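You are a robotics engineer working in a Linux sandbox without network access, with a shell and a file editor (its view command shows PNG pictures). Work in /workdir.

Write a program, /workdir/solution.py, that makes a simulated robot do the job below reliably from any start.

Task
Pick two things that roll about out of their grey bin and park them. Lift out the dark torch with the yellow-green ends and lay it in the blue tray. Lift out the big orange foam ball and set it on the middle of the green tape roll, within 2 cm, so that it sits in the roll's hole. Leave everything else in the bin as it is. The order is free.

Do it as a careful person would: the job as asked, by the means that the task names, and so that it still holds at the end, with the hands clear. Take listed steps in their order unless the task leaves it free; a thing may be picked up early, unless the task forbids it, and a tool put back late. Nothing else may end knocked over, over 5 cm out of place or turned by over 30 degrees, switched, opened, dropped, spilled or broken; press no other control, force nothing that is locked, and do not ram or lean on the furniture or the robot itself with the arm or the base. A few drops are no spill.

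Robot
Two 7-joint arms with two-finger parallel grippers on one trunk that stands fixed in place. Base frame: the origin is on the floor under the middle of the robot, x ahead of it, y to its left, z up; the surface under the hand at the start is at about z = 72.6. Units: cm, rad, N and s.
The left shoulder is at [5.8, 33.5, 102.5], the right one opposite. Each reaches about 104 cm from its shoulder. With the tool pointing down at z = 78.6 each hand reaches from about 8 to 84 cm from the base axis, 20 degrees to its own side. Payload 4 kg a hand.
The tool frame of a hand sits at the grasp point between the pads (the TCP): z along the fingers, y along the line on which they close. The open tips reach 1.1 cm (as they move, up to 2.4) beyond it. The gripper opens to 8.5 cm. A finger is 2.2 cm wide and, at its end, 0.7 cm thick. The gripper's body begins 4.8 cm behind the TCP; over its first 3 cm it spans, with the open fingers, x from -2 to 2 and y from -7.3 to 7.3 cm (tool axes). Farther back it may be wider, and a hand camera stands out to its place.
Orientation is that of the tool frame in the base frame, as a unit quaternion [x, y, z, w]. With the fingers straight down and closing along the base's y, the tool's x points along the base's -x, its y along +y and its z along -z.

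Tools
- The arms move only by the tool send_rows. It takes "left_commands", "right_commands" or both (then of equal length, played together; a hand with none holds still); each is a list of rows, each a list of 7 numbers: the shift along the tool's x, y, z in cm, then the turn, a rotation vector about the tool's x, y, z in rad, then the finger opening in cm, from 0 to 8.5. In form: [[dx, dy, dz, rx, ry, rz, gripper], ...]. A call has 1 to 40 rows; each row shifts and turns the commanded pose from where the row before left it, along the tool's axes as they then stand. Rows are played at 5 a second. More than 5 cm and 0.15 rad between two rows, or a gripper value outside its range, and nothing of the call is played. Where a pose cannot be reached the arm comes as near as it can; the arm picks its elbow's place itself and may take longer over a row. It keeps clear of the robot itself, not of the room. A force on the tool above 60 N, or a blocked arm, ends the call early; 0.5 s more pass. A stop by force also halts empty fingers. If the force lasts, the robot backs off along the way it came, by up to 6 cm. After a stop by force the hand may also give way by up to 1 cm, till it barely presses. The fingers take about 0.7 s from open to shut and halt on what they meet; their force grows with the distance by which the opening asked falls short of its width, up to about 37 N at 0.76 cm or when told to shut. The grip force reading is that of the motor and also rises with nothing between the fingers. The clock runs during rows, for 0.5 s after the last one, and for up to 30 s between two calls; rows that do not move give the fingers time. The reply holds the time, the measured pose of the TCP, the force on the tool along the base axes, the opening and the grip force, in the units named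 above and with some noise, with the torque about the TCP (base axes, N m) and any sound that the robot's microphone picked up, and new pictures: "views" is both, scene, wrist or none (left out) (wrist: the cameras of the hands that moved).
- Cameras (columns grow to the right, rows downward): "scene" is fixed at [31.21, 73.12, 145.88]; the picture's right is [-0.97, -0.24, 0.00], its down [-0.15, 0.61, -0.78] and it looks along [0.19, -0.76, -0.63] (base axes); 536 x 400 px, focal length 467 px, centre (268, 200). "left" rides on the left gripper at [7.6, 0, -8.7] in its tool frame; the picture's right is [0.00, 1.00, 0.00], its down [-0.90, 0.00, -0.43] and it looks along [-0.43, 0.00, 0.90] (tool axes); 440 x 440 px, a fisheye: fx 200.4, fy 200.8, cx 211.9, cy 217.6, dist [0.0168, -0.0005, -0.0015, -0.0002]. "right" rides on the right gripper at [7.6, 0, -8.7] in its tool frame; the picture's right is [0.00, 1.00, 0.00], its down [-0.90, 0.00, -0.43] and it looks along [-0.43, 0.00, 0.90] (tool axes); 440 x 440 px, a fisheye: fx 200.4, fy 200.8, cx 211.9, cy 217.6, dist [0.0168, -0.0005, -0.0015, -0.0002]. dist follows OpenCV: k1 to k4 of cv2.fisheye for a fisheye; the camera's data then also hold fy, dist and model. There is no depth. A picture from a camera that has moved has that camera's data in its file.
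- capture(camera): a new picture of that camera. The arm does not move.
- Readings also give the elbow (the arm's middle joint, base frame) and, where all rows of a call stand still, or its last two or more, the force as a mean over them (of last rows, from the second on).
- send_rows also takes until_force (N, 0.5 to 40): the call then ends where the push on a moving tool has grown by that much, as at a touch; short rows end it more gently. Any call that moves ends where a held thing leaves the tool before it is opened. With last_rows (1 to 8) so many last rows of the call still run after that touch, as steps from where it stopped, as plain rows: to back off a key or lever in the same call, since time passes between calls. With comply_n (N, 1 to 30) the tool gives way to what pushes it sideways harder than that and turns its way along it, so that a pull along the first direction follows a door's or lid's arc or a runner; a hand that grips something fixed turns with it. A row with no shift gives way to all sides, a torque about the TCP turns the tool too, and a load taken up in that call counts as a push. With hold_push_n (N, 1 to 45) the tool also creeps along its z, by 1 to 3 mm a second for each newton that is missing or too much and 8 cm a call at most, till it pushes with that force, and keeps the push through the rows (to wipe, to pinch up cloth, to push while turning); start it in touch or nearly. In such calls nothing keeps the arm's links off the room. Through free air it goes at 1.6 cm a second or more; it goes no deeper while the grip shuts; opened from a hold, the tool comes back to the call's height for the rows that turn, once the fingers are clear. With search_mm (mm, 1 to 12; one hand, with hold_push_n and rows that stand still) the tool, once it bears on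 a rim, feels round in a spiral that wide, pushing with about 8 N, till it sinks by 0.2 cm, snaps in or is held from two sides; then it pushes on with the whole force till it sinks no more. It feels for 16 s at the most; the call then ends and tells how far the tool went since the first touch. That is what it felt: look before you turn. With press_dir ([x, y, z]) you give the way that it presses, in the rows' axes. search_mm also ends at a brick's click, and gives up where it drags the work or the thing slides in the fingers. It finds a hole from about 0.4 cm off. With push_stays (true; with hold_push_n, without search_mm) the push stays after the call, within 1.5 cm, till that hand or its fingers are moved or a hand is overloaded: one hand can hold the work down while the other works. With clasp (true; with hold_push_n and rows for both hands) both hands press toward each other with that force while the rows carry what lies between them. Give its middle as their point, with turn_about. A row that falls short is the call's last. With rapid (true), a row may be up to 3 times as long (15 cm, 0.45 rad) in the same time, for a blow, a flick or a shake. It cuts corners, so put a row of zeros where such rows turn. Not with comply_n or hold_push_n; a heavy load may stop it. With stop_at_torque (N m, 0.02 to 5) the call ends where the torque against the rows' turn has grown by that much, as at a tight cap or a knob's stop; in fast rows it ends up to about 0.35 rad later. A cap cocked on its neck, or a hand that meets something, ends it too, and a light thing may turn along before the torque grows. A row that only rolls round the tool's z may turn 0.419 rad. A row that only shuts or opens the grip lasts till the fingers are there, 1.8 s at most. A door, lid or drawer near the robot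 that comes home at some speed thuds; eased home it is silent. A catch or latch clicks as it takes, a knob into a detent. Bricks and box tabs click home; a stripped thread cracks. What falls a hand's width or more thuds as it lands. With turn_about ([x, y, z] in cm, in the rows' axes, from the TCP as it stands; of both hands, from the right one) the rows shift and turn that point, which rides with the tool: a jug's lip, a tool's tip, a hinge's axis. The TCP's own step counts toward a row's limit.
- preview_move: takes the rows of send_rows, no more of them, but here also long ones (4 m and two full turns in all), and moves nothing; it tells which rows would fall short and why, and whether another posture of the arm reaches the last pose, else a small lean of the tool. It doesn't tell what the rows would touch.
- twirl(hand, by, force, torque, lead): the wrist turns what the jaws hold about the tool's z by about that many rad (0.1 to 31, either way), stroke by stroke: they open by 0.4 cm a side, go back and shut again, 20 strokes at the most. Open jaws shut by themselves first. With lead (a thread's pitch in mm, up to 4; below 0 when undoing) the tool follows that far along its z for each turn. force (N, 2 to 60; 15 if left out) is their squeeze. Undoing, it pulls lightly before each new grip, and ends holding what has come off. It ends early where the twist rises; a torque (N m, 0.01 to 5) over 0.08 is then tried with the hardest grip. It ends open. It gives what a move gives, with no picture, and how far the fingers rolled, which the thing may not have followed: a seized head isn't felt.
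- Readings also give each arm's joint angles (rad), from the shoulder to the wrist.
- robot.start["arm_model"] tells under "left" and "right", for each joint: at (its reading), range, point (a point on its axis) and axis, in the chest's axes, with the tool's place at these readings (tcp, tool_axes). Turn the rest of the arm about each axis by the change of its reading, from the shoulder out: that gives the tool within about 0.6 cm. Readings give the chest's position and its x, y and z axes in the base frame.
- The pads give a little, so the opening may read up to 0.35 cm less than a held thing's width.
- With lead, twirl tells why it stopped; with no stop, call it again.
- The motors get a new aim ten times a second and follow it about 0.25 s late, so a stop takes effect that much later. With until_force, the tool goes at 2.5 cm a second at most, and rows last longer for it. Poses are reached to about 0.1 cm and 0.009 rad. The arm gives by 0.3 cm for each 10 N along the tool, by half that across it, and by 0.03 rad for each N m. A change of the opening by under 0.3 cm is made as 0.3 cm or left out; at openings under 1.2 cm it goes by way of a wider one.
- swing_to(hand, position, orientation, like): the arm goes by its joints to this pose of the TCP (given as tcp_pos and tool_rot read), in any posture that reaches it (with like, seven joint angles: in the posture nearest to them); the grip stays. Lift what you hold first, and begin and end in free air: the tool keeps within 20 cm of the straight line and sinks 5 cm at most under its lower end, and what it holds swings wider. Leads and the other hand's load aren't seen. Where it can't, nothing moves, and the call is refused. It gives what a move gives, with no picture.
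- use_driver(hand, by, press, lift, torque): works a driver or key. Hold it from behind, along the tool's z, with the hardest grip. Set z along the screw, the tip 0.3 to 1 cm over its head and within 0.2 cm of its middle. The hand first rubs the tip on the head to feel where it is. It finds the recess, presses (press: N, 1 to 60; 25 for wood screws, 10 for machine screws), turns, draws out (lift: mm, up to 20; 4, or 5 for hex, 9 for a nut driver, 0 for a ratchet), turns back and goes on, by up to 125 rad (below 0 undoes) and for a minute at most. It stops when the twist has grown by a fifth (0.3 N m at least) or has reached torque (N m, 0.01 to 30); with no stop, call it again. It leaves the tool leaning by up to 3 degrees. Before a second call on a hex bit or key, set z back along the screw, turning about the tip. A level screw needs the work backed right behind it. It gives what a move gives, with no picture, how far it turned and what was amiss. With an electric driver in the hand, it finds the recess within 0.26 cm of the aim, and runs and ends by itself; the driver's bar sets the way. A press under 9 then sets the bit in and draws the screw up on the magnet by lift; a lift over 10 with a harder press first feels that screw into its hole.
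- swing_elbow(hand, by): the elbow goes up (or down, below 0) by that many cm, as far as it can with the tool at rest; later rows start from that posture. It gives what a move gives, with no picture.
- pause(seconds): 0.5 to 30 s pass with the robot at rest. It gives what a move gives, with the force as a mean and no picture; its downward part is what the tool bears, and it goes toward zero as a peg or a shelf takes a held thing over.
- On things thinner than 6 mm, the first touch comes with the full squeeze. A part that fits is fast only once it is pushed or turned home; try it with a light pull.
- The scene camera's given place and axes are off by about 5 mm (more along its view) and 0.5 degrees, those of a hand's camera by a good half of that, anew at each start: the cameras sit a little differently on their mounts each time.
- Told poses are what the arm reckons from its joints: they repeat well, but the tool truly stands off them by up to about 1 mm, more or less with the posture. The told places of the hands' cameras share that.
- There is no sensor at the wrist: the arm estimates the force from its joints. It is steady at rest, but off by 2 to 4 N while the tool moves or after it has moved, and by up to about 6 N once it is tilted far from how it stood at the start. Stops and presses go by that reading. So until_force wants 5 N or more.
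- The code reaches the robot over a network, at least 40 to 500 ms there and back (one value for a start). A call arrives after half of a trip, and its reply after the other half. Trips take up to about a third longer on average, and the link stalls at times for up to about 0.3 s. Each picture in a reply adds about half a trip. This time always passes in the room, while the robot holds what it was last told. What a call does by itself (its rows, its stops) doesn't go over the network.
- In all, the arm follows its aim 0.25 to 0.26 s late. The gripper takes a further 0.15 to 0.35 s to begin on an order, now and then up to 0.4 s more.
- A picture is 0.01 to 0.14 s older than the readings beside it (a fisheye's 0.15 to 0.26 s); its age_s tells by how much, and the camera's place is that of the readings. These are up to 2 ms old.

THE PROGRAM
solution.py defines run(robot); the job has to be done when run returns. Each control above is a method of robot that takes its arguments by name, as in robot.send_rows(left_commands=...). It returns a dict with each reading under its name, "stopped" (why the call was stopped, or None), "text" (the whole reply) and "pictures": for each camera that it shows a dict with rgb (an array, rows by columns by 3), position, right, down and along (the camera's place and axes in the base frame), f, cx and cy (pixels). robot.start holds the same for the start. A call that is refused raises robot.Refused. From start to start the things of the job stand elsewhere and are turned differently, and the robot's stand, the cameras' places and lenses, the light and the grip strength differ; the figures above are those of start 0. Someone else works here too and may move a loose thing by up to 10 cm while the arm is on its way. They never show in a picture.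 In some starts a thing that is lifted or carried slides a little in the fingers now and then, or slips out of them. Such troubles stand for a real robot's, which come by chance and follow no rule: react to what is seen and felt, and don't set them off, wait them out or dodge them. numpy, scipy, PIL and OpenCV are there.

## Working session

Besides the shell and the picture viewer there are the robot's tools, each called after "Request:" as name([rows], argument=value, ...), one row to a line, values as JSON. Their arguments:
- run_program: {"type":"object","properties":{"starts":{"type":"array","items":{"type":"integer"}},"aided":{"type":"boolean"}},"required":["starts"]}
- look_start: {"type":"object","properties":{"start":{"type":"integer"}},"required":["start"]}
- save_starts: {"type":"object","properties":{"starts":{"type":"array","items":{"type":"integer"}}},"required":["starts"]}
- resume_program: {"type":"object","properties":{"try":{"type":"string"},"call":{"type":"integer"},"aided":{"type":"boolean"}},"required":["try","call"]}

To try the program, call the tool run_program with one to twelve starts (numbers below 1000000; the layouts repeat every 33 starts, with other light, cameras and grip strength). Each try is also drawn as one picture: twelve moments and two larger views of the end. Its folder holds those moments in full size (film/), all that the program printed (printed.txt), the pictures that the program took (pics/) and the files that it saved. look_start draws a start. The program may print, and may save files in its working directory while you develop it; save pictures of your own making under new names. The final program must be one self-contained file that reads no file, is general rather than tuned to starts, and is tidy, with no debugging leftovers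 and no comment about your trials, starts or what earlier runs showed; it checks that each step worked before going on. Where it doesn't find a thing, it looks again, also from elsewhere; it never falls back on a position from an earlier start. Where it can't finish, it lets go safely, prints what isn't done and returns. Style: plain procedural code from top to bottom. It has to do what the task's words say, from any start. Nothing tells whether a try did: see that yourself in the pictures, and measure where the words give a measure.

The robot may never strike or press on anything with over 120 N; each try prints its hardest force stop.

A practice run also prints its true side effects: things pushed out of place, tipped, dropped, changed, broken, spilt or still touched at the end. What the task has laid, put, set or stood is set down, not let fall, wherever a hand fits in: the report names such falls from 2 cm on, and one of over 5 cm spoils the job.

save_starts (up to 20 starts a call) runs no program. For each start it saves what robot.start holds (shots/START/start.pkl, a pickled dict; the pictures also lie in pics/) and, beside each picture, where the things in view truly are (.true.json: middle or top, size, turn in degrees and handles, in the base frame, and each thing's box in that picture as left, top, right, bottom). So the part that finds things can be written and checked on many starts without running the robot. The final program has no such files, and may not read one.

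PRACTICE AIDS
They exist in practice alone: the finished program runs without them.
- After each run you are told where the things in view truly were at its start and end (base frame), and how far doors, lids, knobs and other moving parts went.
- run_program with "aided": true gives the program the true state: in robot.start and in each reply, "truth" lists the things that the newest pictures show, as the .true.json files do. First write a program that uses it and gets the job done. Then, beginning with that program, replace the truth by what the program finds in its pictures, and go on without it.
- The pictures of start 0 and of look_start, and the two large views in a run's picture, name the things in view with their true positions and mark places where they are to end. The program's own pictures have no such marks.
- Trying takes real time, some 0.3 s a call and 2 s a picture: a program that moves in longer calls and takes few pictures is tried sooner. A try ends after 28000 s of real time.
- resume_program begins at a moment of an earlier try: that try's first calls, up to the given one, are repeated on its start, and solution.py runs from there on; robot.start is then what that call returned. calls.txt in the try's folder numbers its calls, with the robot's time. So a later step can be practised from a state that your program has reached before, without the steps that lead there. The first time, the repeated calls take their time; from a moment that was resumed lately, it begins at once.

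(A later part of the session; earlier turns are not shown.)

```bash
cd /workdir && grep -n "tray\|touch\|^t.* l " runs/007_start5/log.txt | cut -c1-170 | sed -n 8,32p; for s in 1 2 3 4 5 6; do echo $s; grep "in hand" runs/007_start$s/log.txt | cut -c1-140; done
```

```text
21:t34 l [70.04 22.6  80.93  0.07 -0.04 -0.07] F [0.0, -1.0, -2.2] w 3.64 21.8
23:t36 l [69.35 21.47 93.08  0.07 -0.04 -0.07] F [-0.1, -1.2, -1.8] w 3.64 21.7
25:   plan tray [35.23 30.95 75.9  -0.18  0.06 -1.02] cost 0.25 gap 5.9 reach 31.6 clutter [0.]
26:t40 l [36.3  34.01 92.85 -0.18  0.06 -1.01] F [1.1, 0.6, -1.1] w 3.64 22.0
29:   #8 left tray [35.46 30.   75.98 -1.19  0.  ] (0.79, 1.0, 1.0) truth [35.5, 30.2, 74.0] -158.0
30:   plan tray [35.12 30.97 76.03 -0.23  0.03 -1.01] cost 0.33 gap 6.2 reach 30.8 clutter [0.]
31:t47 l [35.31 32.4  82.35 -0.23  0.04 -1.01] F [1.4, -0.2, -1.6] w 3.64 21.8
33:   #9 left tray [35.42 30.06 75.97 -1.19  0.  ] (0.68, 1.0, 1.0) truth [35.5, 30.2, 74.0] -158.0
34:t53 l [35.15 31.17 76.36 -0.23  0.03 -1.02] F [-0.2, -0.3, -2.2] w 3.6 21.9 stopped in row 24 (left hand): the force on the tool changed by as much as was asked; the c
36:   touch at 0.3286871202707857
38:   #10 left tray [35.36 30.01 75.96 -1.19  0.  ] (0.62, 1.0, 1.0) truth [35.5, 30.2, 74.0] -158.0
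39:t56 l [35.17 31.19 76.28 -0.23  0.03 -1.01] F [-0.6, -0.7, 0.3] w 5.99 0.0
40:t58 l [35.36 32.31 81.24 -0.23  0.03 -1.01] F [0.5, -1.2, -1.7] w 5.99 0.0
41:t60 l [35.64 35.07 92.96 -0.23  0.03 -1.01] F [-0.4, -0.1, -0.1] w 5.99 0.0
42:t63 l [30.05 30.07 94.04 -0.   -0.01 -0.06] F [1.2, 0.4, -0.5] w 5.99 0.0
44:   #11 left tray [35.83 30.05 75.95 -1.19  0.  ] (1.0, 1.0, 1.0) truth [35.8, 30.3, 74.0] -158.0
45:t66 l [ 38.15  55.02 101.87  -0.     0.01   0.3 ] F [-0.5, -0.2, -1.7] w 5.99 0.2
74:   touch at -0.14053904644524096
83:t126 l [29.88 30.09 93.94  0.01 -0.   -0.06] F [-0.4, -0.2, -0.9] w 5.99 0.2
85:   #23 left tray [35.82 30.04 75.93 -1.19  0.  ] (1.0, 1.0, 1.0) truth [35.8, 30.3, 74.0] -158.0
86:t130 l [ 38.11  55.1  101.87  -0.     0.     0.3 ] F [-1.5, -1.5, 0.2] w 5.99 0.0
1
   in hand [ 0.04 -0.13  0.    0.01  0.  ] 1.0 1.0 pose [71.1  17.76 75.3  -0.06  0.05] truth [70.7, 17.9, 75.3] -4.0
   in hand [ 0.05 -0.06  0.02  0.   -0.  ] 1.0 1.0 pose [70.98 17.77 79.61 -0.06  0.05] truth [70.6, 17.9, 79.6] -4.0
   in hand [-0.04 -0.12 -0.05  0.01 -0.  ] 1.0 1.0 pose [70.37 16.6  91.82 -0.06  0.04] truth [70.0, 16.7, 91.9] -3.0
   in hand [-0.04  0.05 -0.17  0.   -0.02] 1.0 1.0 pose [35.49 26.12 91.6  -1.4   0.02] truth [35.5, 26.5, 91.7] -80.0
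   in hand [-0.07  0.01  0.04  0.   -0.01] 1.0 1.0 pose [35.56 25.66 81.03 -1.4   0.03] truth [35.5, 26.0, 81.2] -80.0
   in hand [-0.05  0.01 -0.02 -0.   -0.01] 1.0 0.86 pose [35.61 25.2  74.62 -1.41  0.02] truth [35.6, 25.5, 74.8] -80.0
   in hand [ 0.3   0.02 -0.59  0.    0.  ] 0.7 0.96 pose [ 92.22 -15.28  75.67   0.32  -0.1 ] truth [92.1, -15.3, 75.9] 54.0
   in hand [ 0.01  0.07 -0.1   0.    0.  ] 0.7 0.93 pose [ 92.13 -15.29  80.17   0.32  -0.09] truth [92.0, -15.3, 80.5] 54.0
   in hand [-0.06  0.04 -0.02  0.    0.  ] 0.7 1.0 pose [ 78.01 -15.41  91.8    0.32  -0.1 ] truth [77.9, -15.4, 92.1] 54.0
   in hand [0.02 0.08 0.23 0.   0.  ] 0.7 0.93 pose [ 40.8  -30.37  91.9    0.06  -0.61] truth [40.8, -30.4, 92.0] 37.0
   in hand [-0.    0.08 -0.19  0.    0.  ] 0.7 0.96 pose [ 42.97 -30.33  80.95   0.06  -0.61] truth [42.9, -30.4, 81.2] 38.0
   in hand [0.06 0.07 0.06 0.   0.  ] 0.7 0.96 pose [ 43.55 -30.32  76.64   0.06  -0.61] truth [43.5, -30.4, 76.9] 38.0
2
   in hand [-0.03 -0.07 -0.07 -0.   -0.  ] 1.0 1.0 pose [70.82 22.9  75.21 -0.07  0.04] truth [70.7, 23.0, 75.3] -4.0
   in hand [-0.05 -0.03 -0.07 -0.   -0.  ] 1.0 1.0 pose [70.81 22.88 79.66 -0.07  0.02] truth [70.7, 22.9, 79.8] -4.0
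   in hand [-0.01 -0.04 -0.04 -0.   -0.  ] 1.0 1.0 pose [69.92 20.66 91.63 -0.07  0.02] truth [69.8, 20.7, 91.8] -4.0
   in hand [-0.16 -0.17 -0.03  0.   -0.01] 0.89 1.0 pose [36.68 16.18 91.54 -1.21  0.03] truth [36.8, 16.4, 91.8] -69.0
   in hand [-0.21 -0.06 -0.02  0.   -0.  ] 0.89 1.0 pose [37.08 16.02 81.05 -1.2   0.04] truth [37.2, 16.3, 81.3] -69.0
   in hand [-0.3  -0.07  0.    0.01 -0.02] 0.86 0.97 pose [37.03 15.69 74.66 -1.18  0.01] truth [37.3, 15.9, 74.9] -69.0
   in hand [ 0.24  0.03 -0.61  0.    0.  ] 0.68 0.78 pose [89.6  -9.69 75.65  0.22 -0.04] truth [89.4, -9.8, 75.9] 154.0
   in hand [ 0.04  0.09 -0.03  0.    0.  ] 0.68 0.81 pose [89.63 -9.71 80.15  0.22 -0.04] truth [89.5, -9.8, 80.4] 154.0
   in hand [-0.06  0.04 -0.02  0.    0.  ] 0.68 0.96 pose [77.16 -9.59 92.23  0.22 -0.04] truth [77.0, -9.7, 92.5] 154.0
   in hand [-0.01  0.08  0.12  0.    0.  ] 0.68 0.93 pose [ 35.78 -19.42  92.12   0.39  -0.58] truth [35.8, -19.5, 92.3] 157.0
   in hand [0.03 0.14 0.03 0.   0.  ] 0.68 0.93 pose [ 36.91 -19.12  81.28   0.39  -0.58] truth [36.9, -19.3, 81.5] 158.0
   in hand [-0.01  0.06 -0.04  0.    0.  ] 0.68 0.96 pose [ 37.18 -19.16  76.52   0.4   -0.59] truth [37.1, -19.3, 76.7] 158.0
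3
   in hand [-0.11 -0.14 -0.12 -0.01 -0.  ] 1.0 1.0 pose [70.71 17.65 75.15 -0.07  0.04] truth [70.6, 17.8, 75.3] -4.0
   in hand [-0.02 -0.13  0.01 -0.01 -0.  ] 1.0 1.0 pose [70.77 17.72 79.4  -0.07  0.03] truth [70.7, 17.9, 79.6] -4.0
   in hand [-0.01 -0.16 -0.1  -0.01 -0.  ] 1.0 1.0 pose [69.94 16.65 91.53 -0.08  0.03] truth [69.8, 16.8, 91.7] -5.0
   in hand [-0.11 -0.15 -0.05 -0.01 -0.01] 1.0 1.0 pose [34.84 19.9  91.31 -1.05  0.02] truth [34.9, 20.2, 91.6] -60.0
   in hand [-0.2  -0.08  0.01 -0.01 -0.  ] 1.0 1.0 pose [34.92 19.85 81.05 -1.05  0.04] truth [35.0, 20.1, 81.3] -60.0
   in hand [-0.2  -0.02 -0.11 -0.01 -0.02] 1.0 0.97 pose [34.91 19.52 74.53 -1.07  0.02] truth [35.0, 19.7, 74.9] -60.0
   in hand [ 0.16  0.03 -0.66  0.    0.  ] 0.7 0.86 pose [ 86.63 -13.75  75.61   0.21  -0.02] truth [86.5, -13.7, 75.9] -119.0
   in hand [-0.01  0.02 -0.06  0.    0.  ] 0.7 0.89 pose [ 86.63 -13.68  80.03   0.21  -0.02] truth [86.5, -13.6, 80.4] -119.0
   in hand [-0.02  0.02 -0.04  0.    0.  ] 0.7 0.86 pose [ 77.95 -13.68  92.21   0.2   -0.01] truth [77.8, -13.6, 92.5] -119.0
   in hand [0.03 0.01 0.18 0.   0.  ] 0.65 0.92 pose [ 38.68 -26.09  92.29  -0.51  -0.35] truth [38.7, -26.1, 92.5] -161.0
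   in hand [ 0.01 -0.04 -0.04  0.    0.  ] 0.68 0.96 pose [ 40.5  -26.02  81.16  -0.52  -0.35] truth [40.5, -26.0, 81.4] -162.0
   in hand [ 0.07 -0.    0.01  0.    0.  ] 0.7 0.96 pose [ 41.11 -26.    76.62  -0.51  -0.35] truth [41.0, -26.0, 76.9] -161.0
4
   in hand [-0.05  0.35 -0.21 -0.02 -0.01] 0.89 1.0 pose [65.92 18.64 75.06 -0.09  0.03] truth [65.7, 18.3, 75.3] -5.0
   in hand [ 0.04  0.29  0.05 -0.02 -0.  ] 0.89 1.0 pose [65.99 18.63 79.41 -0.09  0.04] truth [65.8, 18.3, 79.6] -5.0
   in hand [ 0.04  0.26  0.04 -0.01 -0.  ] 0.89 1.0 pose [65.02 16.41 91.56 -0.09  0.04] truth [64.8, 16.1, 91.8] -5.0
   in hand [-0.14  0.26 -0.08 -0.01 -0.02] 0.89 1.0 pose [33.46 26.72 91.42  0.67  0.02] truth [33.5, 26.3, 91.8] 38.0
   in hand [-0.21  0.2   0.05 -0.02 -0.  ] 0.89 1.0 pose [32.63 28.64 81.03  0.69  0.04] truth [32.7, 28.2, 81.4] 40.0
   in hand [-0.22  0.23  0.06 -0.02 -0.01] 0.89 1.0 pose [32.1  29.37 74.47  0.69  0.03] truth [32.2, 28.9, 74.8] 40.0
   in hand [ 0.33 -0.18 -0.57  0.    0.  ] 0.7 1.0 pose [ 83.06 -17.07  75.62   0.53  -1.08] truth [82.9, -17.2, 75.8] 31.0
   in hand [ 0.05 -0.04 -0.09  0.    0.  ] 0.7 1.0 pose [ 83.1  -17.07  80.2    0.52  -1.08] truth [83.0, -17.2, 80.5] 31.0
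   in hand [ 0.07 -0.02  0.04  0.    0.  ] 0.7 1.0 pose [ 76.32 -15.81  91.65   0.52  -1.08] truth [76.1, -15.9, 91.9] 31.0
   in hand [ 0.32  0.   -0.06  0.    0.  ] 0.72 1.0 pose [ 31.49 -35.69  91.43   0.69  -1.48] truth [31.3, -35.7, 91.7] -57.0
   in hand [ 0.1  -0.03  0.04  0.    0.  ] 0.72 1.0 pose [ 29.22 -34.92  81.13   0.62  -1.48] truth [29.0, -34.9, 81.3] -57.0
   in hand [ 0.1  -0.03  0.05  0.    0.  ] 0.72 1.0 pose [ 27.97 -34.59  76.67   0.62  -1.48] truth [27.7, -34.6, 76.8] -57.0
5
   in hand [ 0.02 -0.24  0.07  0.    0.  ] 0.92 1.0 pose [70.87 22.46 75.39 -0.06  0.04] truth [70.7, 22.8, 75.3] -4.0
   in hand [-0.   -0.18 -0.06  0.   -0.  ] 1.0 1.0 pose [70.86 22.44 79.74 -0.06  0.04] truth [70.7, 22.8, 79.7] -4.0
   in hand [-0.03 -0.17 -0.22  0.01 -0.08] 0.92 1.0 pose [70.15 21.33 91.69 -0.06 -0.04] truth [70.0, 21.7, 91.7] -3.0
   in hand [-0.12 -0.08 -0.17 -0.01 -0.05] 1.0 1.0 pose [36.5  33.04 91.38 -1.02 -0.01] truth [36.5, 33.4, 91.4] -58.0
   in hand [-0.11  0.01  0.   -0.   -0.  ] 1.0 1.0 pose [35.53 31.42 80.92 -1.02  0.04] truth [35.6, 31.7, 81.0] -58.0
   in hand [-0.15 -0.01 -0.15 -0.02 -0.04] 1.0 0.86 pose [35.31 30.24 74.76 -1.04 -0.  ] truth [35.4, 30.5, 75.0] -58.0
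   in hand [ 0.18 -0.04 -0.41  0.    0.  ] 0.7 1.0 pose [ 86.08 -12.43  75.89   0.68  -0.78] truth [86.1, -12.4, 75.9] 6.0
   in hand [-0.04 -0.07 -0.08  0.    0.  ] 0.7 1.0 pose [ 86.03 -12.54  80.5    0.68  -0.78] truth [86.0, -12.5, 80.5] 6.0
   in hand [ 0.01  0.02 -0.03  0.    0.  ] 0.7 1.0 pose [ 77.67 -11.12  91.84   0.68  -0.79] truth [77.6, -11.1, 91.9] 6.0
   in hand [-0.55  0.04 -0.24  0.    0.  ] 0.75 1.0 pose [ 40.53 -25.75  91.75  -0.04  -1.01] truth [40.6, -25.8, 91.8] -67.0
   in hand [ 0.04 -0.02 -0.05  0.    0.  ] 0.75 1.0 pose [ 41.31 -25.83  81.2   -0.06  -1.  ] truth [41.3, -25.8, 81.3] -67.0
   in hand [ 0.06 -0.02  0.01  0.    0.  ] 0.72 1.0 pose [ 41.21 -25.91  76.63  -0.05  -1.  ] truth [41.2, -25.9, 76.7] -67.0
6
   in hand [ 0.   -0.14  0.06  0.    0.  ] 1.0 1.0 pose [66.17 22.78 75.4  -0.06  0.04] truth [65.6, 22.9, 75.3] -4.0
   in hand [ 0.07 -0.05  0.06  0.    0.  ] 1.0 1.0 pose [66.17 22.81 79.94 -0.06  0.04] truth [65.6, 22.9, 79.8] -3.0
   in hand [-0.13 -0.02 -0.19  0.   -0.01] 1.0 1.0 pose [67.15 21.58 91.89 -0.06  0.03] truth [66.6, 21.7, 91.8] -4.0
   in hand [ 0.11 -0.14  0.03  0.   -0.01] 1.0 1.0 pose [33.18 13.2  91.79  0.82  0.03] truth [32.8, 13.0, 91.7] 47.0
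   in hand [ 0.02 -0.07  0.04 -0.01 -0.  ] 1.0 1.0 pose [33.26 13.32 81.11  0.81  0.04] truth [32.9, 13.1, 81.1] 47.0
   in hand [ 0.1  -0.11 -0.07  0.    0.01] 1.0 1.0 pose [33.07 13.04 74.86  0.82  0.04] truth [32.7, 12.9, 74.8] 47.0
   in hand [ 0.07 -0.05 -0.57  0.    0.  ] 0.68 1.0 pose [ 75.57 -12.29  75.72  -1.23  -0.6 ] truth [75.6, -12.3, 75.8] 29.0
   in hand [-0.05 -0.07 -0.03  0.    0.  ] 0.68 1.0 pose [ 75.6  -12.35  80.3   -1.25  -0.59] truth [75.6, -12.3, 80.4] 29.0
   in hand [-0.04 -0.   -0.02  0.    0.  ] 0.68 1.0 pose [ 72.96 -12.39  92.4   -1.25  -0.59] truth [73.0, -12.4, 92.5] 29.0
   in hand [ 0.04 -0.01  0.06  0.    0.  ] 0.65 1.0 pose [ 31.2  -23.2   92.36  -2.76  -0.46] truth [31.2, -23.2, 92.4] -53.0
   in hand [ 0.03 -0.02  0.04  0.    0.  ] 0.65 1.0 pose [ 29.6  -23.88  81.23  -2.76  -0.46] truth [29.6, -23.9, 81.2] -54.0
   in hand [0.15 0.02 0.04 0.   0.  ] 0.65 1.0 pose [ 28.83 -24.22  76.67  -2.76  -0.46] truth [28.7, -24.2, 76.6] -54.0
```

Request:
run_program(starts=[7,8,9,10,11,12,13,14], aided=true)

```text
start 7: the program ran to its end; ended at 124 s after 79 calls; force stops 0; side effects: none; picture: runs/008_start7/film.png
truly, at the start (base frame, cm): torch middle [70.7, 23.0, 75.3], turned -4.0 degrees; sorting tray middle [38.5, 16.5, 74.0], turned 100.0 degrees; big foam ball middle [89.1, -12.8, 76.3], turned -179.0 degrees; insulating tape middle [47.5, -24.6, 72.9], turned 50.0 degrees; pill bottle lid middle [58.3, 14.5, 77.7], turned 110.0 degrees; pill bottle middle [58.3, 14.5, 75.5], turned 110.0 degrees; toy block middle [58.4, 23.2, 74.5], turned -62.0 degrees; stacking cup middle [62.0, -8.0, 75.1], turned -90.0 degrees; long toy block middle [72.5, -9.5, 74.5], turned -75.0 degrees; sleeved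 eraser middle [66.5, 3.5, 73.6], turned -40.0 degrees; long toy block middle [58.0, -44.0, 73.5], turned -65.0 degrees; marker cap middle [78.9, -2.2, 73.9], turned 158.0 degrees; small eraser middle [83.4, 25.3, 73.7], turned -86.0 degrees; marker middle [80.9, 2.5, 73.7], turned 158.0 degrees; tape measure middle [86.6, 16.9, 74.9], turned -10.0 degrees; clip box middle [55.5, -52.2, 73.3], turned -10.0 degrees
truly, at the end (base frame, cm): torch middle [38.2, 16.2, 74.7], turned 29.0 degrees; sorting tray middle [38.3, 16.8, 74.0], turned 100.0 degrees; big foam ball middle [47.5, -24.6, 76.7], turned 174.0 degrees; insulating tape middle [47.5, -24.6, 72.9], turned 50.0 degrees; clip box middle [55.5, -52.2, 73.3], turned -10.0 degrees; long toy block middle [58.0, -44.0, 73.5], turned -65.0 degrees; kitchen scale tare button middle [56.4, -72.0, 73.9], slid to -0.0 (shut 0.0, open 0.2); kitchen scale middle [65.0, -66.5, 72.9], turned -90.0 degrees
truly, parts that move: kitchen scale tare button slides from 0 (shut) to 2 (open) mm: -0 at the start, -0 to -0 on the way, -0 at the end; tape measure tab slides from 0 (shut) to 110 (open) mm: -0 at the start, -0 to -0 on the way, -0 at the end; torch button slides from 0 (shut) to 2 (open) mm: -0 at the start, -0 to -0 on the way, -0 at the end; peg jaw turns from 0 (shut) to 22 (open) degrees: -0 at the start, -0 to -0 on the way, -0 at the end
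Done: the torch rests at the tray.
Done: the ball rests at the roll.

start 8: the program ran to its end; ended at 129 s after 79 calls; force stops 0; side effects: none; picture: runs/008_start8/film.png
truly, at the start (base frame, cm): torch middle [65.7, 18.0, 75.3], turned -4.0 degrees; sorting tray middle [30.6, 6.9, 74.0], turned -21.0 degrees; big foam ball middle [75.9, -16.4, 76.3], turned 108.0 degrees; insulating tape middle [37.4, -22.9, 72.9], turned -105.0 degrees; pill bottle lid middle [53.3, 9.5, 77.7], turned 110.0 degrees; toy block middle [53.4, 18.2, 74.5], turned -62.0 degrees; pill bottle middle [53.3, 9.5, 75.5], turned 110.0 degrees; stacking cup middle [57.0, -13.0, 75.1], turned -90.0 degrees; long toy block middle [67.5, -14.5, 74.5], turned -75.0 degrees; sleeved eraser middle [61.5, -1.5, 73.6], turned -40.0 degrees; small eraser middle [78.4, 20.3, 73.7], turned -86.0 degrees; long toy block middle [53.0, -49.0, 73.5], turned -65.0 degrees; marker cap middle [73.9, -7.2, 73.9], turned 158.0 degrees; tape measure middle [81.5, 11.9, 74.9], turned -10.0 degrees; small pale toy block middle [81.7, 20.1, 74.3], turned -82.0 degrees; marker middle [75.9, -2.5, 73.7], turned 158.0 degrees
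truly, at the end (base frame, cm): torch middle [30.4, 7.2, 74.7], turned -92.0 degrees; sorting tray middle [30.7, 6.9, 74.0], turned -21.0 degrees; big foam ball middle [37.4, -22.9, 76.7], turned -35.0 degrees; insulating tape middle [37.4, -22.9, 72.9], turned -105.0 degrees; clip box middle [50.5, -57.2, 73.3], turned -10.0 degrees; long toy block middle [53.0, -49.0, 73.5], turned -65.0 degrees; kitchen scale tare button middle [51.4, -77.0, 73.9], slid to -0.0 (shut 0.0, open 0.2); kitchen scale middle [60.0, -71.5, 72.9], turned -90.0 degrees; checker board middle [67.5, -50.0, 72.5], turned -86.0 degrees
truly, parts that move: kitchen scale tare button slides from 0 (shut) to 2 (open) mm: -0 at the start, -0 to -0 on the way, -0 at the end; torch button slides from 0 (shut) to 2 (open) mm: -0 at the start, -0 to -0 on the way, -0 at the end; tape measure tab slides from 0 (shut) to 110 (open) mm: -0 at the start, -0 to -0 on the way, -0 at the end; peg jaw turns from 0 (shut) to 22 (open) degrees: -0 at the start, -0 to -0 on the way, -0 at the end
Done: the torch rests at the tray.
Done: the ball rests at the roll.

start 9: the program ran to its end; ended at 131 s after 79 calls; force stops 0; side effects: none; picture: runs/008_start9/film.png
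truly, at the start (base frame, cm): torch middle [70.7, 23.0, 75.3], turned -4.0 degrees; sorting tray middle [34.3, 18.8, 74.0], turned 70.0 degrees; big foam ball middle [92.0, -11.8, 76.3], turned -141.0 degrees; insulating tape middle [42.6, -10.7, 72.9], turned 119.0 degrees; stacking cup middle [62.0, -8.0, 75.1], turned -90.0 degrees; pill bottle lid middle [58.3, 14.5, 77.7], turned 110.0 degrees; toy block middle [58.4, 23.2, 74.5], turned -62.0 degrees; pill bottle middle [58.3, 14.5, 75.5], turned 110.0 degrees; long toy block middle [72.5, -9.5, 74.5], turned -75.0 degrees; sleeved eraser middle [66.5, 3.5, 73.6], turned -40.0 degrees; marker cap middle [78.9, -2.2, 73.9], turned 158.0 degrees; long toy block middle [58.0, -44.0, 73.5], turned -65.0 degrees; marker middle [80.9, 2.5, 73.7], turned 158.0 degrees
truly, at the end (base frame, cm): torch middle [34.0, 18.5, 74.7], turned -19.0 degrees; sorting tray middle [34.4, 18.8, 74.0], turned 70.0 degrees; big foam ball middle [42.6, -10.8, 76.7], turned -146.0 degrees; insulating tape middle [42.6, -10.8, 72.9], turned 118.0 degrees; clip box middle [55.5, -52.2, 73.3], turned -10.0 degrees; long toy block middle [58.0, -44.0, 73.5], turned -65.0 degrees; kitchen scale tare button middle [56.4, -72.0, 73.9], slid to -0.0 (shut 0.0, open 0.2); kitchen scale middle [65.0, -66.5, 72.9], turned -90.0 degrees
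truly, parts that move: kitchen scale tare button slides from 0 (shut) to 2 (open) mm: -0 at the start, -0 to -0 on the way, -0 at the end; torch button slides from 0 (shut) to 2 (open) mm: -0 at the start, -0 to -0 on the way, -0 at the end; tape measure tab slides from 0 (shut) to 110 (open) mm: -0 at the start, -0 to -0 on the way, -0 at the end; peg jaw turns from 0 (shut) to 22 (open) degrees: -0 at the start, -0 to -0 on the way, -0 at the end
Done: the torch rests at the tray.
Done: the ball rests at the roll.

start 10: the program ran to its end; ended at 125 s after 79 calls; force stops 0; side effects: none; picture: runs/008_start10/film.png
truly, at the start (base frame, cm): torch middle [65.7, 18.0, 75.3], turned -4.0 degrees; sorting tray middle [31.1, 36.8, 74.0], turned -7.0 degrees; big foam ball middle [83.6, -15.1, 76.3], turned 132.0 degrees; insulating tape middle [34.4, 4.8, 72.9], turned 7.0 degrees; pill bottle lid middle [53.3, 9.5, 77.7], turned 110.0 degrees; stacking cup middle [57.0, -13.0, 75.1], turned -90.0 degrees; pill bottle middle [53.3, 9.5, 75.5], turned 110.0 degrees; sleeved eraser middle [61.5, -1.5, 73.6], turned -40.0 degrees; long toy block middle [67.5, -14.5, 74.5], turned -75.0 degrees; toy block middle [53.4, 18.2, 74.5], turned -62.0 degrees; marker cap middle [73.9, -7.2, 73.9], turned 158.0 degrees; marker middle [75.9, -2.5, 73.7], turned 158.0 degrees; small eraser middle [78.4, 20.3, 73.7], turned -86.0 degrees
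truly, at the end (base frame, cm): torch middle [31.0, 36.5, 74.7], turned 73.0 degrees; sorting tray middle [31.1, 36.8, 74.0], turned -7.0 degrees; big foam ball middle [34.3, 4.9, 76.7], turned 142.0 degrees; insulating tape middle [34.3, 4.9, 72.9], turned 7.0 degrees; torch button middle [32.2, 38.4, 76.7], slid to -0.0 (shut 0.0, open 0.2); clip box middle [50.5, -57.2, 73.3], turned -10.0 degrees; long toy block middle [53.0, -49.0, 73.5], turned -65.0 degrees; kitchen scale tare button middle [51.4, -77.0, 73.9], slid to -0.0 (shut 0.0, open 0.2); kitchen scale middle [60.0, -71.5, 72.9], turned -90.0 degrees; checker board middle [67.5, -50.0, 72.5], turned -86.0 degrees
truly, parts that move: kitchen scale tare button slides from 0 (shut) to 2 (open) mm: -0 at the start, -0 to -0 on the way, -0 at the end; torch button slides from 0 (shut) to 2 (open) mm: -0 at the start, -0 to -0 on the way, -0 at the end; tape measure tab slides from 0 (shut) to 110 (open) mm: -0 at the start, -0 to -0 on the way, -0 at the end; peg jaw turns from 0 (shut) to 22 (open) degrees: -0 at the start, -0 to -0 on the way, -0 at the end
Done: the torch rests at the tray.
Done: the ball rests at the roll.

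start 11: the program ran to its end; ended at 158 s after 83 calls; force stops 0; side effects: none; picture: runs/008_start11/film.png
truly, at the start (base frame, cm): torch middle [65.7, 18.0, 75.3], turned -4.0 degrees; sorting tray middle [34.9, 8.5, 74.0], turned 173.0 degrees; big foam ball middle [75.9, -15.3, 76.3], turned 86.0 degrees; insulating tape middle [24.4, -19.2, 72.9], turned -124.0 degrees; stacking cup middle [57.0, -13.0, 75.1], turned -90.0 degrees; pill bottle lid middle [53.3, 9.5, 77.7], turned 110.0 degrees; toy block middle [53.4, 18.2, 74.5], turned -62.0 degrees; pill bottle middle [53.3, 9.5, 75.5], turned 110.0 degrees; torch button middle [67.8, 17.2, 77.3], slid to -0.0 (shut 0.0, open 0.2); long toy block middle [67.5, -14.5, 74.5], turned -75.0 degrees; sleeved eraser middle [61.5, -1.5, 73.6], turned -40.0 degrees; marker cap middle [73.9, -7.2, 73.9], turned 158.0 degrees; small eraser middle [78.4, 20.3, 73.7], turned -86.0 degrees; long toy block middle [53.0, -49.0, 73.5], turned -65.0 degrees; marker middle [75.9, -2.5, 73.7], turned 158.0 degrees; small pale toy block middle [81.7, 20.1, 74.3], turned -82.0 degrees
truly, at the end (base frame, cm): torch middle [35.0, 8.8, 74.7], turned -76.0 degrees; sorting tray middle [34.9, 8.5, 74.0], turned 173.0 degrees; big foam ball middle [24.4, -19.2, 76.7], turned 38.0 degrees; insulating tape middle [24.4, -19.2, 72.9], turned -124.0 degrees; clip box middle [50.5, -57.2, 73.3], turned -10.0 degrees; long toy block middle [53.0, -49.0, 73.5], turned -65.0 degrees; kitchen scale tare button middle [51.4, -77.0, 73.9], slid to -0.0 (shut 0.0, open 0.2); kitchen scale middle [60.0, -71.5, 72.9], turned -90.0 degrees; checker board middle [67.5, -50.0, 72.5], turned -86.0 degrees
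truly, parts that move: torch button slides from 0 (shut) to 2 (open) mm: -0 at the start, -0 to -0 on the way, -0 at the end; kitchen scale tare button slides from 0 (shut) to 2 (open) mm: -0 at the start, -0 to -0 on the way, -0 at the end; tape measure tab slides from 0 (shut) to 110 (open) mm: -0 at the start, -0 to -0 on the way, -0 at the end; peg jaw turns from 0 (shut) to 22 (open) degrees: -0 at the start, -0 to -0 on the way, -0 at the end
Done: the torch rests at the tray.
Done: the ball rests at the roll.

start 12: the program ran to its end; ended at 136 s after 89 calls; force stops 0; side effects: torch was let fall 4 cm into its place; picture: runs/008_start12/film.png
truly, at the start (base frame, cm): torch middle [65.7, 18.0, 75.3], turned -4.0 degrees; sorting tray middle [31.5, 28.3, 74.0], turned 83.0 degrees; big foam ball middle [81.7, -15.5, 76.3], turned -63.0 degrees; insulating tape middle [38.8, -7.8, 72.9], turned 75.0 degrees; stacking cup middle [57.0, -13.0, 75.1], turned -90.0 degrees; pill bottle lid middle [53.3, 9.5, 77.7], turned 110.0 degrees; toy block middle [53.4, 18.2, 74.5], turned -62.0 degrees; pill bottle middle [53.3, 9.5, 75.5], turned 110.0 degrees; sleeved eraser middle [61.5, -1.5, 73.6], turned -40.0 degrees; long toy block middle [67.5, -14.5, 74.5], turned -75.0 degrees; marker cap middle [73.9, -7.2, 73.9], turned 158.0 degrees; marker middle [75.9, -2.5, 73.7], turned 158.0 degrees; small eraser middle [78.4, 20.3, 73.7], turned -86.0 degrees
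truly, at the end (base frame, cm): torch middle [64.8, 20.0, 75.3], turned -6.0 degrees; sorting tray middle [31.5, 28.3, 74.0], turned 83.0 degrees; big foam ball middle [38.8, -7.7, 76.7], turned -80.0 degrees; insulating tape middle [38.8, -7.7, 72.9], turned 75.0 degrees; clip box middle [50.5, -57.2, 73.3], turned -10.0 degrees; long toy block middle [53.0, -49.0, 73.5], turned -65.0 degrees; kitchen scale tare button middle [51.4, -77.0, 73.9], slid to -0.0 (shut 0.0, open 0.2); kitchen scale middle [60.0, -71.5, 72.9], turned -90.0 degrees; checker board middle [67.5, -50.0, 72.5], turned -86.0 degrees
truly, parts that move: kitchen scale tare button slides from 0 (shut) to 2 (open) mm: -0 at the start, -0 to -0 on the way, -0 at the end; torch button slides from 0 (shut) to 2 (open) mm: -0 at the start, -0 to -0 on the way, -0 at the end; tape measure tab slides from 0 (shut) to 110 (open) mm: -0 at the start, -0 to -0 on the way, -0 at the end; peg jaw turns from 0 (shut) to 22 (open) degrees: -0 at the start, -0 to -0 on the way, -0 at the end
The torch is not in the fingers.
Not done: the torch is not at the tray.
Done: the ball rests at the roll.

start 13: the program ran to its end; ended at 131 s after 83 calls; force stops 0; side effects: none; picture: runs/008_start13/film.png
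truly, at the start (base frame, cm): torch middle [65.7, 23.0, 75.3], turned -4.0 degrees; sorting tray middle [37.2, 23.7, 74.0], turned -1.0 degrees; big foam ball middle [83.4, -12.1, 76.3], turned 67.0 degrees; insulating tape middle [37.0, -7.8, 72.9], turned -27.0 degrees; pill bottle lid middle [53.3, 14.5, 77.7], turned 110.0 degrees; toy block middle [53.4, 23.2, 74.5], turned -62.0 degrees; stacking cup middle [57.0, -8.0, 75.1], turned -90.0 degrees; pill bottle middle [53.3, 14.5, 75.5], turned 110.0 degrees; torch button middle [67.8, 22.2, 77.3], slid to -0.0 (shut 0.0, open 0.2); long toy block middle [67.5, -9.5, 74.5], turned -75.0 degrees; sleeved eraser middle [61.5, 3.5, 73.6], turned -40.0 degrees; marker cap middle [73.9, -2.2, 73.9], turned 158.0 degrees; long toy block middle [53.0, -44.0, 73.5], turned -65.0 degrees
truly, at the end (base frame, cm): torch middle [35.3, 23.2, 74.7], turned 88.0 degrees; sorting tray middle [37.0, 23.7, 74.0], turned -1.0 degrees; big foam ball middle [37.0, -7.8, 76.7], turned 19.0 degrees; insulating tape middle [37.0, -7.8, 72.9], turned -27.0 degrees; clip box middle [50.5, -52.2, 73.3], turned -10.0 degrees; long toy block middle [53.0, -44.0, 73.5], turned -65.0 degrees; kitchen scale tare button middle [51.4, -72.0, 73.9], slid to -0.0 (shut 0.0, open 0.2); kitchen scale middle [60.0, -66.5, 72.9], turned -90.0 degrees; torch button middle [36.0, 25.4, 76.7], slid to -0.0 (shut 0.0, open 0.2); checker board middle [67.5, -45.0, 72.5], turned -86.0 degrees; toy block middle [53.4, 23.2, 74.5], turned -62.0 degrees
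truly, parts that move: torch button slides from 0 (shut) to 2 (open) mm: -0 at the start, -0 to -0 on the way, -0 at the end; kitchen scale tare button slides from 0 (shut) to 2 (open) mm: -0 at the start, -0 to -0 on the way, -0 at the end; tape measure tab slides from 0 (shut) to 110 (open) mm: -0 at the start, -0 to -0 on the way, -0 at the end; peg jaw turns from 0 (shut) to 22 (open) degrees: -0 at the start, -0 to -0 on the way, -0 at the end
Done: the torch rests at the tray.
Done: the ball rests at the roll.

start 14: the program ran to its end; ended at 129 s after 86 calls; force stops 0; side effects: none; picture: runs/008_start14/film.png
truly, at the start (base frame, cm): torch middle [65.7, 23.0, 75.3], turned -4.0 degrees; sorting tray middle [34.1, 12.1, 74.0], turned -12.0 degrees; big foam ball middle [86.2, -11.4, 76.3], turned -81.0 degrees; insulating tape middle [42.5, -28.8, 72.9], turned -151.0 degrees; pill bottle lid middle [53.3, 14.5, 77.7], turned 110.0 degrees; stacking cup middle [57.0, -8.0, 75.1], turned -90.0 degrees; pill bottle middle [53.3, 14.5, 75.5], turned 110.0 degrees; toy block middle [53.4, 23.2, 74.5], turned -62.0 degrees; torch button middle [67.8, 22.2, 77.3], slid to -0.0 (shut 0.0, open 0.2); long toy block middle [67.5, -9.5, 74.5], turned -75.0 degrees; sleeved eraser middle [61.5, 3.5, 73.6], turned -40.0 degrees; marker cap middle [73.9, -2.2, 73.9], turned 158.0 degrees; long toy block middle [53.0, -44.0, 73.5], turned -65.0 degrees; small eraser middle [78.4, 25.3, 73.7], turned -86.0 degrees; marker middle [75.9, 2.5, 73.7], turned 158.0 degrees; tape measure middle [81.6, 16.9, 74.9], turned -10.0 degrees
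truly, at the end (base frame, cm): torch middle [33.7, 12.4, 74.7], turned -82.0 degrees; sorting tray middle [34.2, 12.0, 74.0], turned -12.0 degrees; big foam ball middle [42.5, -28.8, 76.7], turned -91.0 degrees; insulating tape middle [42.5, -28.8, 72.9], turned -150.0 degrees; clip box middle [50.5, -52.2, 73.3], turned -10.0 degrees; long toy block middle [53.0, -44.0, 73.5], turned -65.0 degrees; kitchen scale tare button middle [51.4, -72.0, 73.9], slid to -0.0 (shut 0.0, open 0.2); kitchen scale middle [60.0, -66.5, 72.9], turned -90.0 degrees; checker board middle [67.5, -45.0, 72.5], turned -86.0 degrees; toy block middle [53.4, 23.2, 74.5], turned -62.0 degrees
truly, parts that move: torch button slides from 0 (shut) to 2 (open) mm: -0 at the start, -0 to -0 on the way, -0 at the end; kitchen scale tare button slides from 0 (shut) to 2 (open) mm: -0 at the start, -0 to -0 on the way, -0 at the end; tape measure tab slides from 0 (shut) to 110 (open) mm: -0 at the start, -0 to -0 on the way, -0 at the end; peg jaw turns from 0 (shut) to 22 (open) degrees: -0 at the start, -0 to -0 on the way, -0 at the end
Done: the torch rests at the tray.
Done: the ball rests at the roll.
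```

```bash
cd /workdir && sed -n 9,52p runs/008_start12/log.txt | cut -c1-170 | grep -v "^t.* r "; echo; for s in 11 13 14; do echo == $s; grep "plan\|preview\|stopped\|None" runs/008_start$s/log.txt | cut -c1-150; done
```

```text
   bin [71.03  0.8  84.47 -0.01  0.  ] (0.61, 0.78, 1.0)
t16 l [ 57.65  17.99 103.     0.    -0.    -0.14] F [-0.3, -0.2, -1.1] w 6.04 0.1
   plan torch [65.35 17.72 76.47  0.07 -0.04 -0.07] cost 1.04 gap 1.6 reach 60.7 clutter [0.]
t18 l [64.61 16.47 93.02  0.06 -0.04 -0.07] F [-1.1, 1.7, -0.6] w 6.04 0.1
   #2 left torch [66.09 17.78 75.3  -0.07  0.04] (1.0, 1.0, 1.0) truth [65.7, 18.0, 75.3] -4.0
   plan torch [65.34 17.75 76.47  0.07 -0.04 -0.07] cost 1.07 gap 1.5 reach 60.7 clutter [0.]
t24 l [65.14 17.49 81.83  0.07 -0.05 -0.07] F [0.2, -0.6, -0.8] w 6.04 0.0
   #3 left torch [66.08 17.78 75.29 -0.07  0.04] (1.0, 1.0, 1.0) truth [65.7, 18.0, 75.3] -4.0
t28 l [65.33 17.76 76.47  0.07 -0.05 -0.07] F [-0.7, 0.5, -1.1] w 6.04 0.1
   #4 left torch [66.02 17.71 75.27 -0.07  0.04] (1.0, 1.0, 1.0) truth [65.7, 18.0, 75.3] -4.0
t32 l [65.25 17.69 76.57  0.07 -0.05 -0.07] F [-2.5, 0.5, 2.9] w 3.64 39.7
   in hand [-0.06 -0.2  -0.16  0.   -0.  ] 0.89 1.0 pose [65.96 17.53 75.11 -0.07  0.04] truth [65.6, 17.7, 75.3] -4.0
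t34 l [65.46 17.83 80.9   0.07 -0.05 -0.07] F [0.5, -0.3, -1.0] w 2.04 0.1 stopped in row 7 (left hand): the held thing left the tool; the commanded pose is now the measu
attempt failed
t36 l [64.88 17.   93.07  0.07 -0.05 -0.07] F [0.9, 0.5, -1.4] w 2.04 0.1
t38 l [ 58.16  17.9  102.91   0.     0.    -0.14] F [0.7, -0.7, -1.2] w 2.04 0.1
   #6 left torch [65.2  19.76 75.3  -0.1   0.04] (1.0, 1.0, 1.0) truth [64.8, 20.0, 75.3] -6.0
   bin [71.02  0.8  84.46 -0.    0.  ] (0.6, 0.8, 1.0)
t41 l [ 58.17  17.88 102.98   0.     0.    -0.14] F [0.4, 0.6, -0.9] w 6.04 0.1
attempt failed
t42 l [ 57.12  19.69 102.99  -0.01  -0.    -0.13] F [1.2, 0.8, -0.5] w 6.04 0.0
   #7 left torch [65.21 19.79 75.3  -0.1   0.04] (1.0, 1.0, 1.0) truth [64.8, 20.0, 75.3] -6.0
   bin [71.05  0.94 84.44 -0.01  0.  ] (0.61, 0.83, 1.0)
t44 l [ 57.13  19.69 103.    -0.01  -0.    -0.13] F [1.2, 0.6, -0.2] w 6.04 0.3
attempt failed
t48 l [ 37.99  55.05 102.09  -0.    -0.     0.3 ] F [-0.2, 1.7, -0.9] w 6.04 0.1
   #8 right torch [64.91 20.08 75.3  -0.09  0.04] (1.0, 1.0, 1.0) truth [64.8, 20.0, 75.3] -6.0
   bin [71.02  1.22 84.42 -0.    0.  ] (0.6, 0.94, 1.0)
attempt failed
   #9 right torch [64.93 20.04 75.3  -0.1   0.04] (1.0, 1.0, 1.0) truth [64.8, 20.0, 75.3] -6.0
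   bin [71.03  1.16 84.41 -0.    0.  ] (0.58, 0.95, 1.0)
attempt failed
   move right to [ 38.  -55.  102.   -0.   -0.   -0.3] miss [-0.24  0.06 -0.02  0.    0.   -0.01]
t66 l [ 56.93  20.01 102.84   0.     0.    -0.12] F [1.3, 1.7, -0.3] w 6.04 0.0
   move left to [ 56.93  20.04 103.    -0.    -0.    -0.12] miss [-0.   -0.03 -0.16  0.    0.    0.  ]
   #10 left torch [65.27 19.66 75.3  -0.1   0.04] (1.0, 1.0, 1.0) truth [64.8, 20.0, 75.3] -6.0
   bin [71.06  0.87 84.39 -0.01  0.  ] (0.61, 0.81, 1.0)
t68 l [ 56.94  19.99 102.89   0.    -0.    -0.12] F [1.1, 1.4, 0.0] w 6.04 0.1
attempt failed

== 11
   plan torch [65.57 17.86 76.46  0.14 -0.05 -0.06] cost 1.14 gap 1.6 reach 61.4 clutter [0.]
   plan torch [65.61 17.89 76.46  0.14 -0.05 -0.07] cost 1.17 gap 1.5 reach 61.4 clutter [0.]
   plan tray [34.73  9.02 75.91 -0.01 -0.16 -1.34] cost 0.18 gap 3.5 reach 33.9 clutter [0.]
   plan tray [34.97  8.84 76.05 -0.02 -0.16 -1.34] cost 0.20 gap 3.3 reach 33.9 clutter [0.]
t62 l [34.73  8.9  75.9  -0.02 -0.16 -1.34] F [1.9, -2.7, 0.3] w 3.65 32.9 stopped in row 25 (left hand): the force on the tool changed by as much as 
   plan ball [ 76.07 -15.34  76.4   -0.    -0.16   0.75] cost 0.19 gap 2.1 reach 67.6 clutter [0.]
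   plan ball [ 76.   -15.21  76.4   -0.    -0.16   0.75] cost 0.14 gap 2.3 reach 67.6 clutter [0.]
   plan roll [ 24.4  -19.07  77.45  -0.16   0.16   0.65] cost 0.09 gap 8.9 reach 30.4 clutter [0.]
   plan roll [ 24.71 -19.1   77.32  -0.08   0.24  -0.11] cost 0.63 gap 6.2 reach 31.2 clutter [0.01]
   plan roll [ 24.77 -19.24  77.35  -0.08   0.24  -0.11] cost 0.20 gap 6.1 reach 31.1 clutter [0.]
== 13
   plan torch [65.32 23.41 76.46  0.14  0.05 -0.05] cost 1.50 gap 1.3 reach 62.7 clutter [0.]
   plan torch [65.32 23.37 76.46  0.14  0.05 -0.06] cost 1.45 gap 1.3 reach 62.7 clutter [0.]
   plan tray [35.15 23.98 76.08 -0.02 -0.01 -1.07] cost 1.02 gap 2.2 reach 30.2 clutter [0.]
   plan tray [35.45 23.18 76.22  0.16 -0.15  1.55] cost 1.48 gap 2.9 reach 29.0 clutter [0.]
   plan tray [34.64 22.45 76.2   0.15 -0.15  1.56] cost 1.12 gap 3.8 reach 28.6 clutter [0.]
t57 l [34.71 22.41 76.33  0.14 -0.16  1.56] F [-1.2, -0.2, -1.4] w 3.59 37.7 stopped in row 25 (left hand): the force on the tool changed by as much a
   plan ball [ 83.69 -12.11  76.94  -0.08  -0.4    1.26] cost 1.31 gap 2.3 reach 69.7 clutter [0.]
   plan ball [ 83.15 -11.9   76.94  -0.08  -0.4    1.27] cost 1.20 gap 2.5 reach 69.3 clutter [0.]
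   plan roll [36.87 -7.92 77.97  0.08 -0.24  0.43] cost 0.14 gap 3.1 reach 33.1 clutter [0.]
   plan roll [37.77 -7.4  78.02  0.08 -0.24  0.43] cost 0.19 gap 2.9 reach 34.1 clutter [0.]
   #22 right roll None  truth [37.0, -7.8, 72.9] -27.0
== 14
   plan torch [65.42 22.62 76.47  0.07  0.05 -0.06] cost 1.03 gap 1.6 reach 62.6 clutter [0.]
   plan torch [65.52 22.67 76.47  0.07  0.05 -0.07] cost 1.08 gap 1.6 reach 62.7 clutter [0.]
   plan tray [33.86 12.52 76.24  0.   -0.15 -1.43] cost 0.20 gap 4.3 reach 31.3 clutter [0.]
   plan tray [33.77 12.35 76.39 -0.01 -0.15 -1.42] cost 0.22 gap 4.3 reach 31.1 clutter [0.]
   plan tray [33.8  12.88 76.35 -0.17 -0.02 -1.43] cost 0.53 gap 3.1 reach 31.1 clutter [0.]
   plan tray [33.98 12.69 76.33 -0.17 -0.02 -1.43] cost 0.30 gap 2.9 reach 31.5 clutter [0.]
t58 l [33.87 12.87 76.3  -0.16 -0.03 -1.43] F [-0.9, 2.2, 0.1] w 3.6 33.9 stopped in row 24 (left hand): the force on the tool changed by as much as w
   plan ball [ 85.86 -11.42  76.92  -0.    -0.48   0.76] cost 1.28 gap 1.9 reach 69.0 clutter [0.]
   plan ball [ 85.88 -11.45  76.92  -0.    -0.48   0.76] cost 1.31 gap 1.8 reach 69.0 clutter [0.]
   plan roll [ 42.71 -28.6   78.18   0.08  -0.16   0.61] cost 0.13 gap 3.1 reach 32.4 clutter [0.]
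   plan roll [ 42.8  -28.43  78.19   0.08  -0.16   0.62] cost 0.17 gap 2.9 reach 32.5 clutter [0.]
   #23 right roll None  truth [42.5, -28.8, 72.9] -151.0
```

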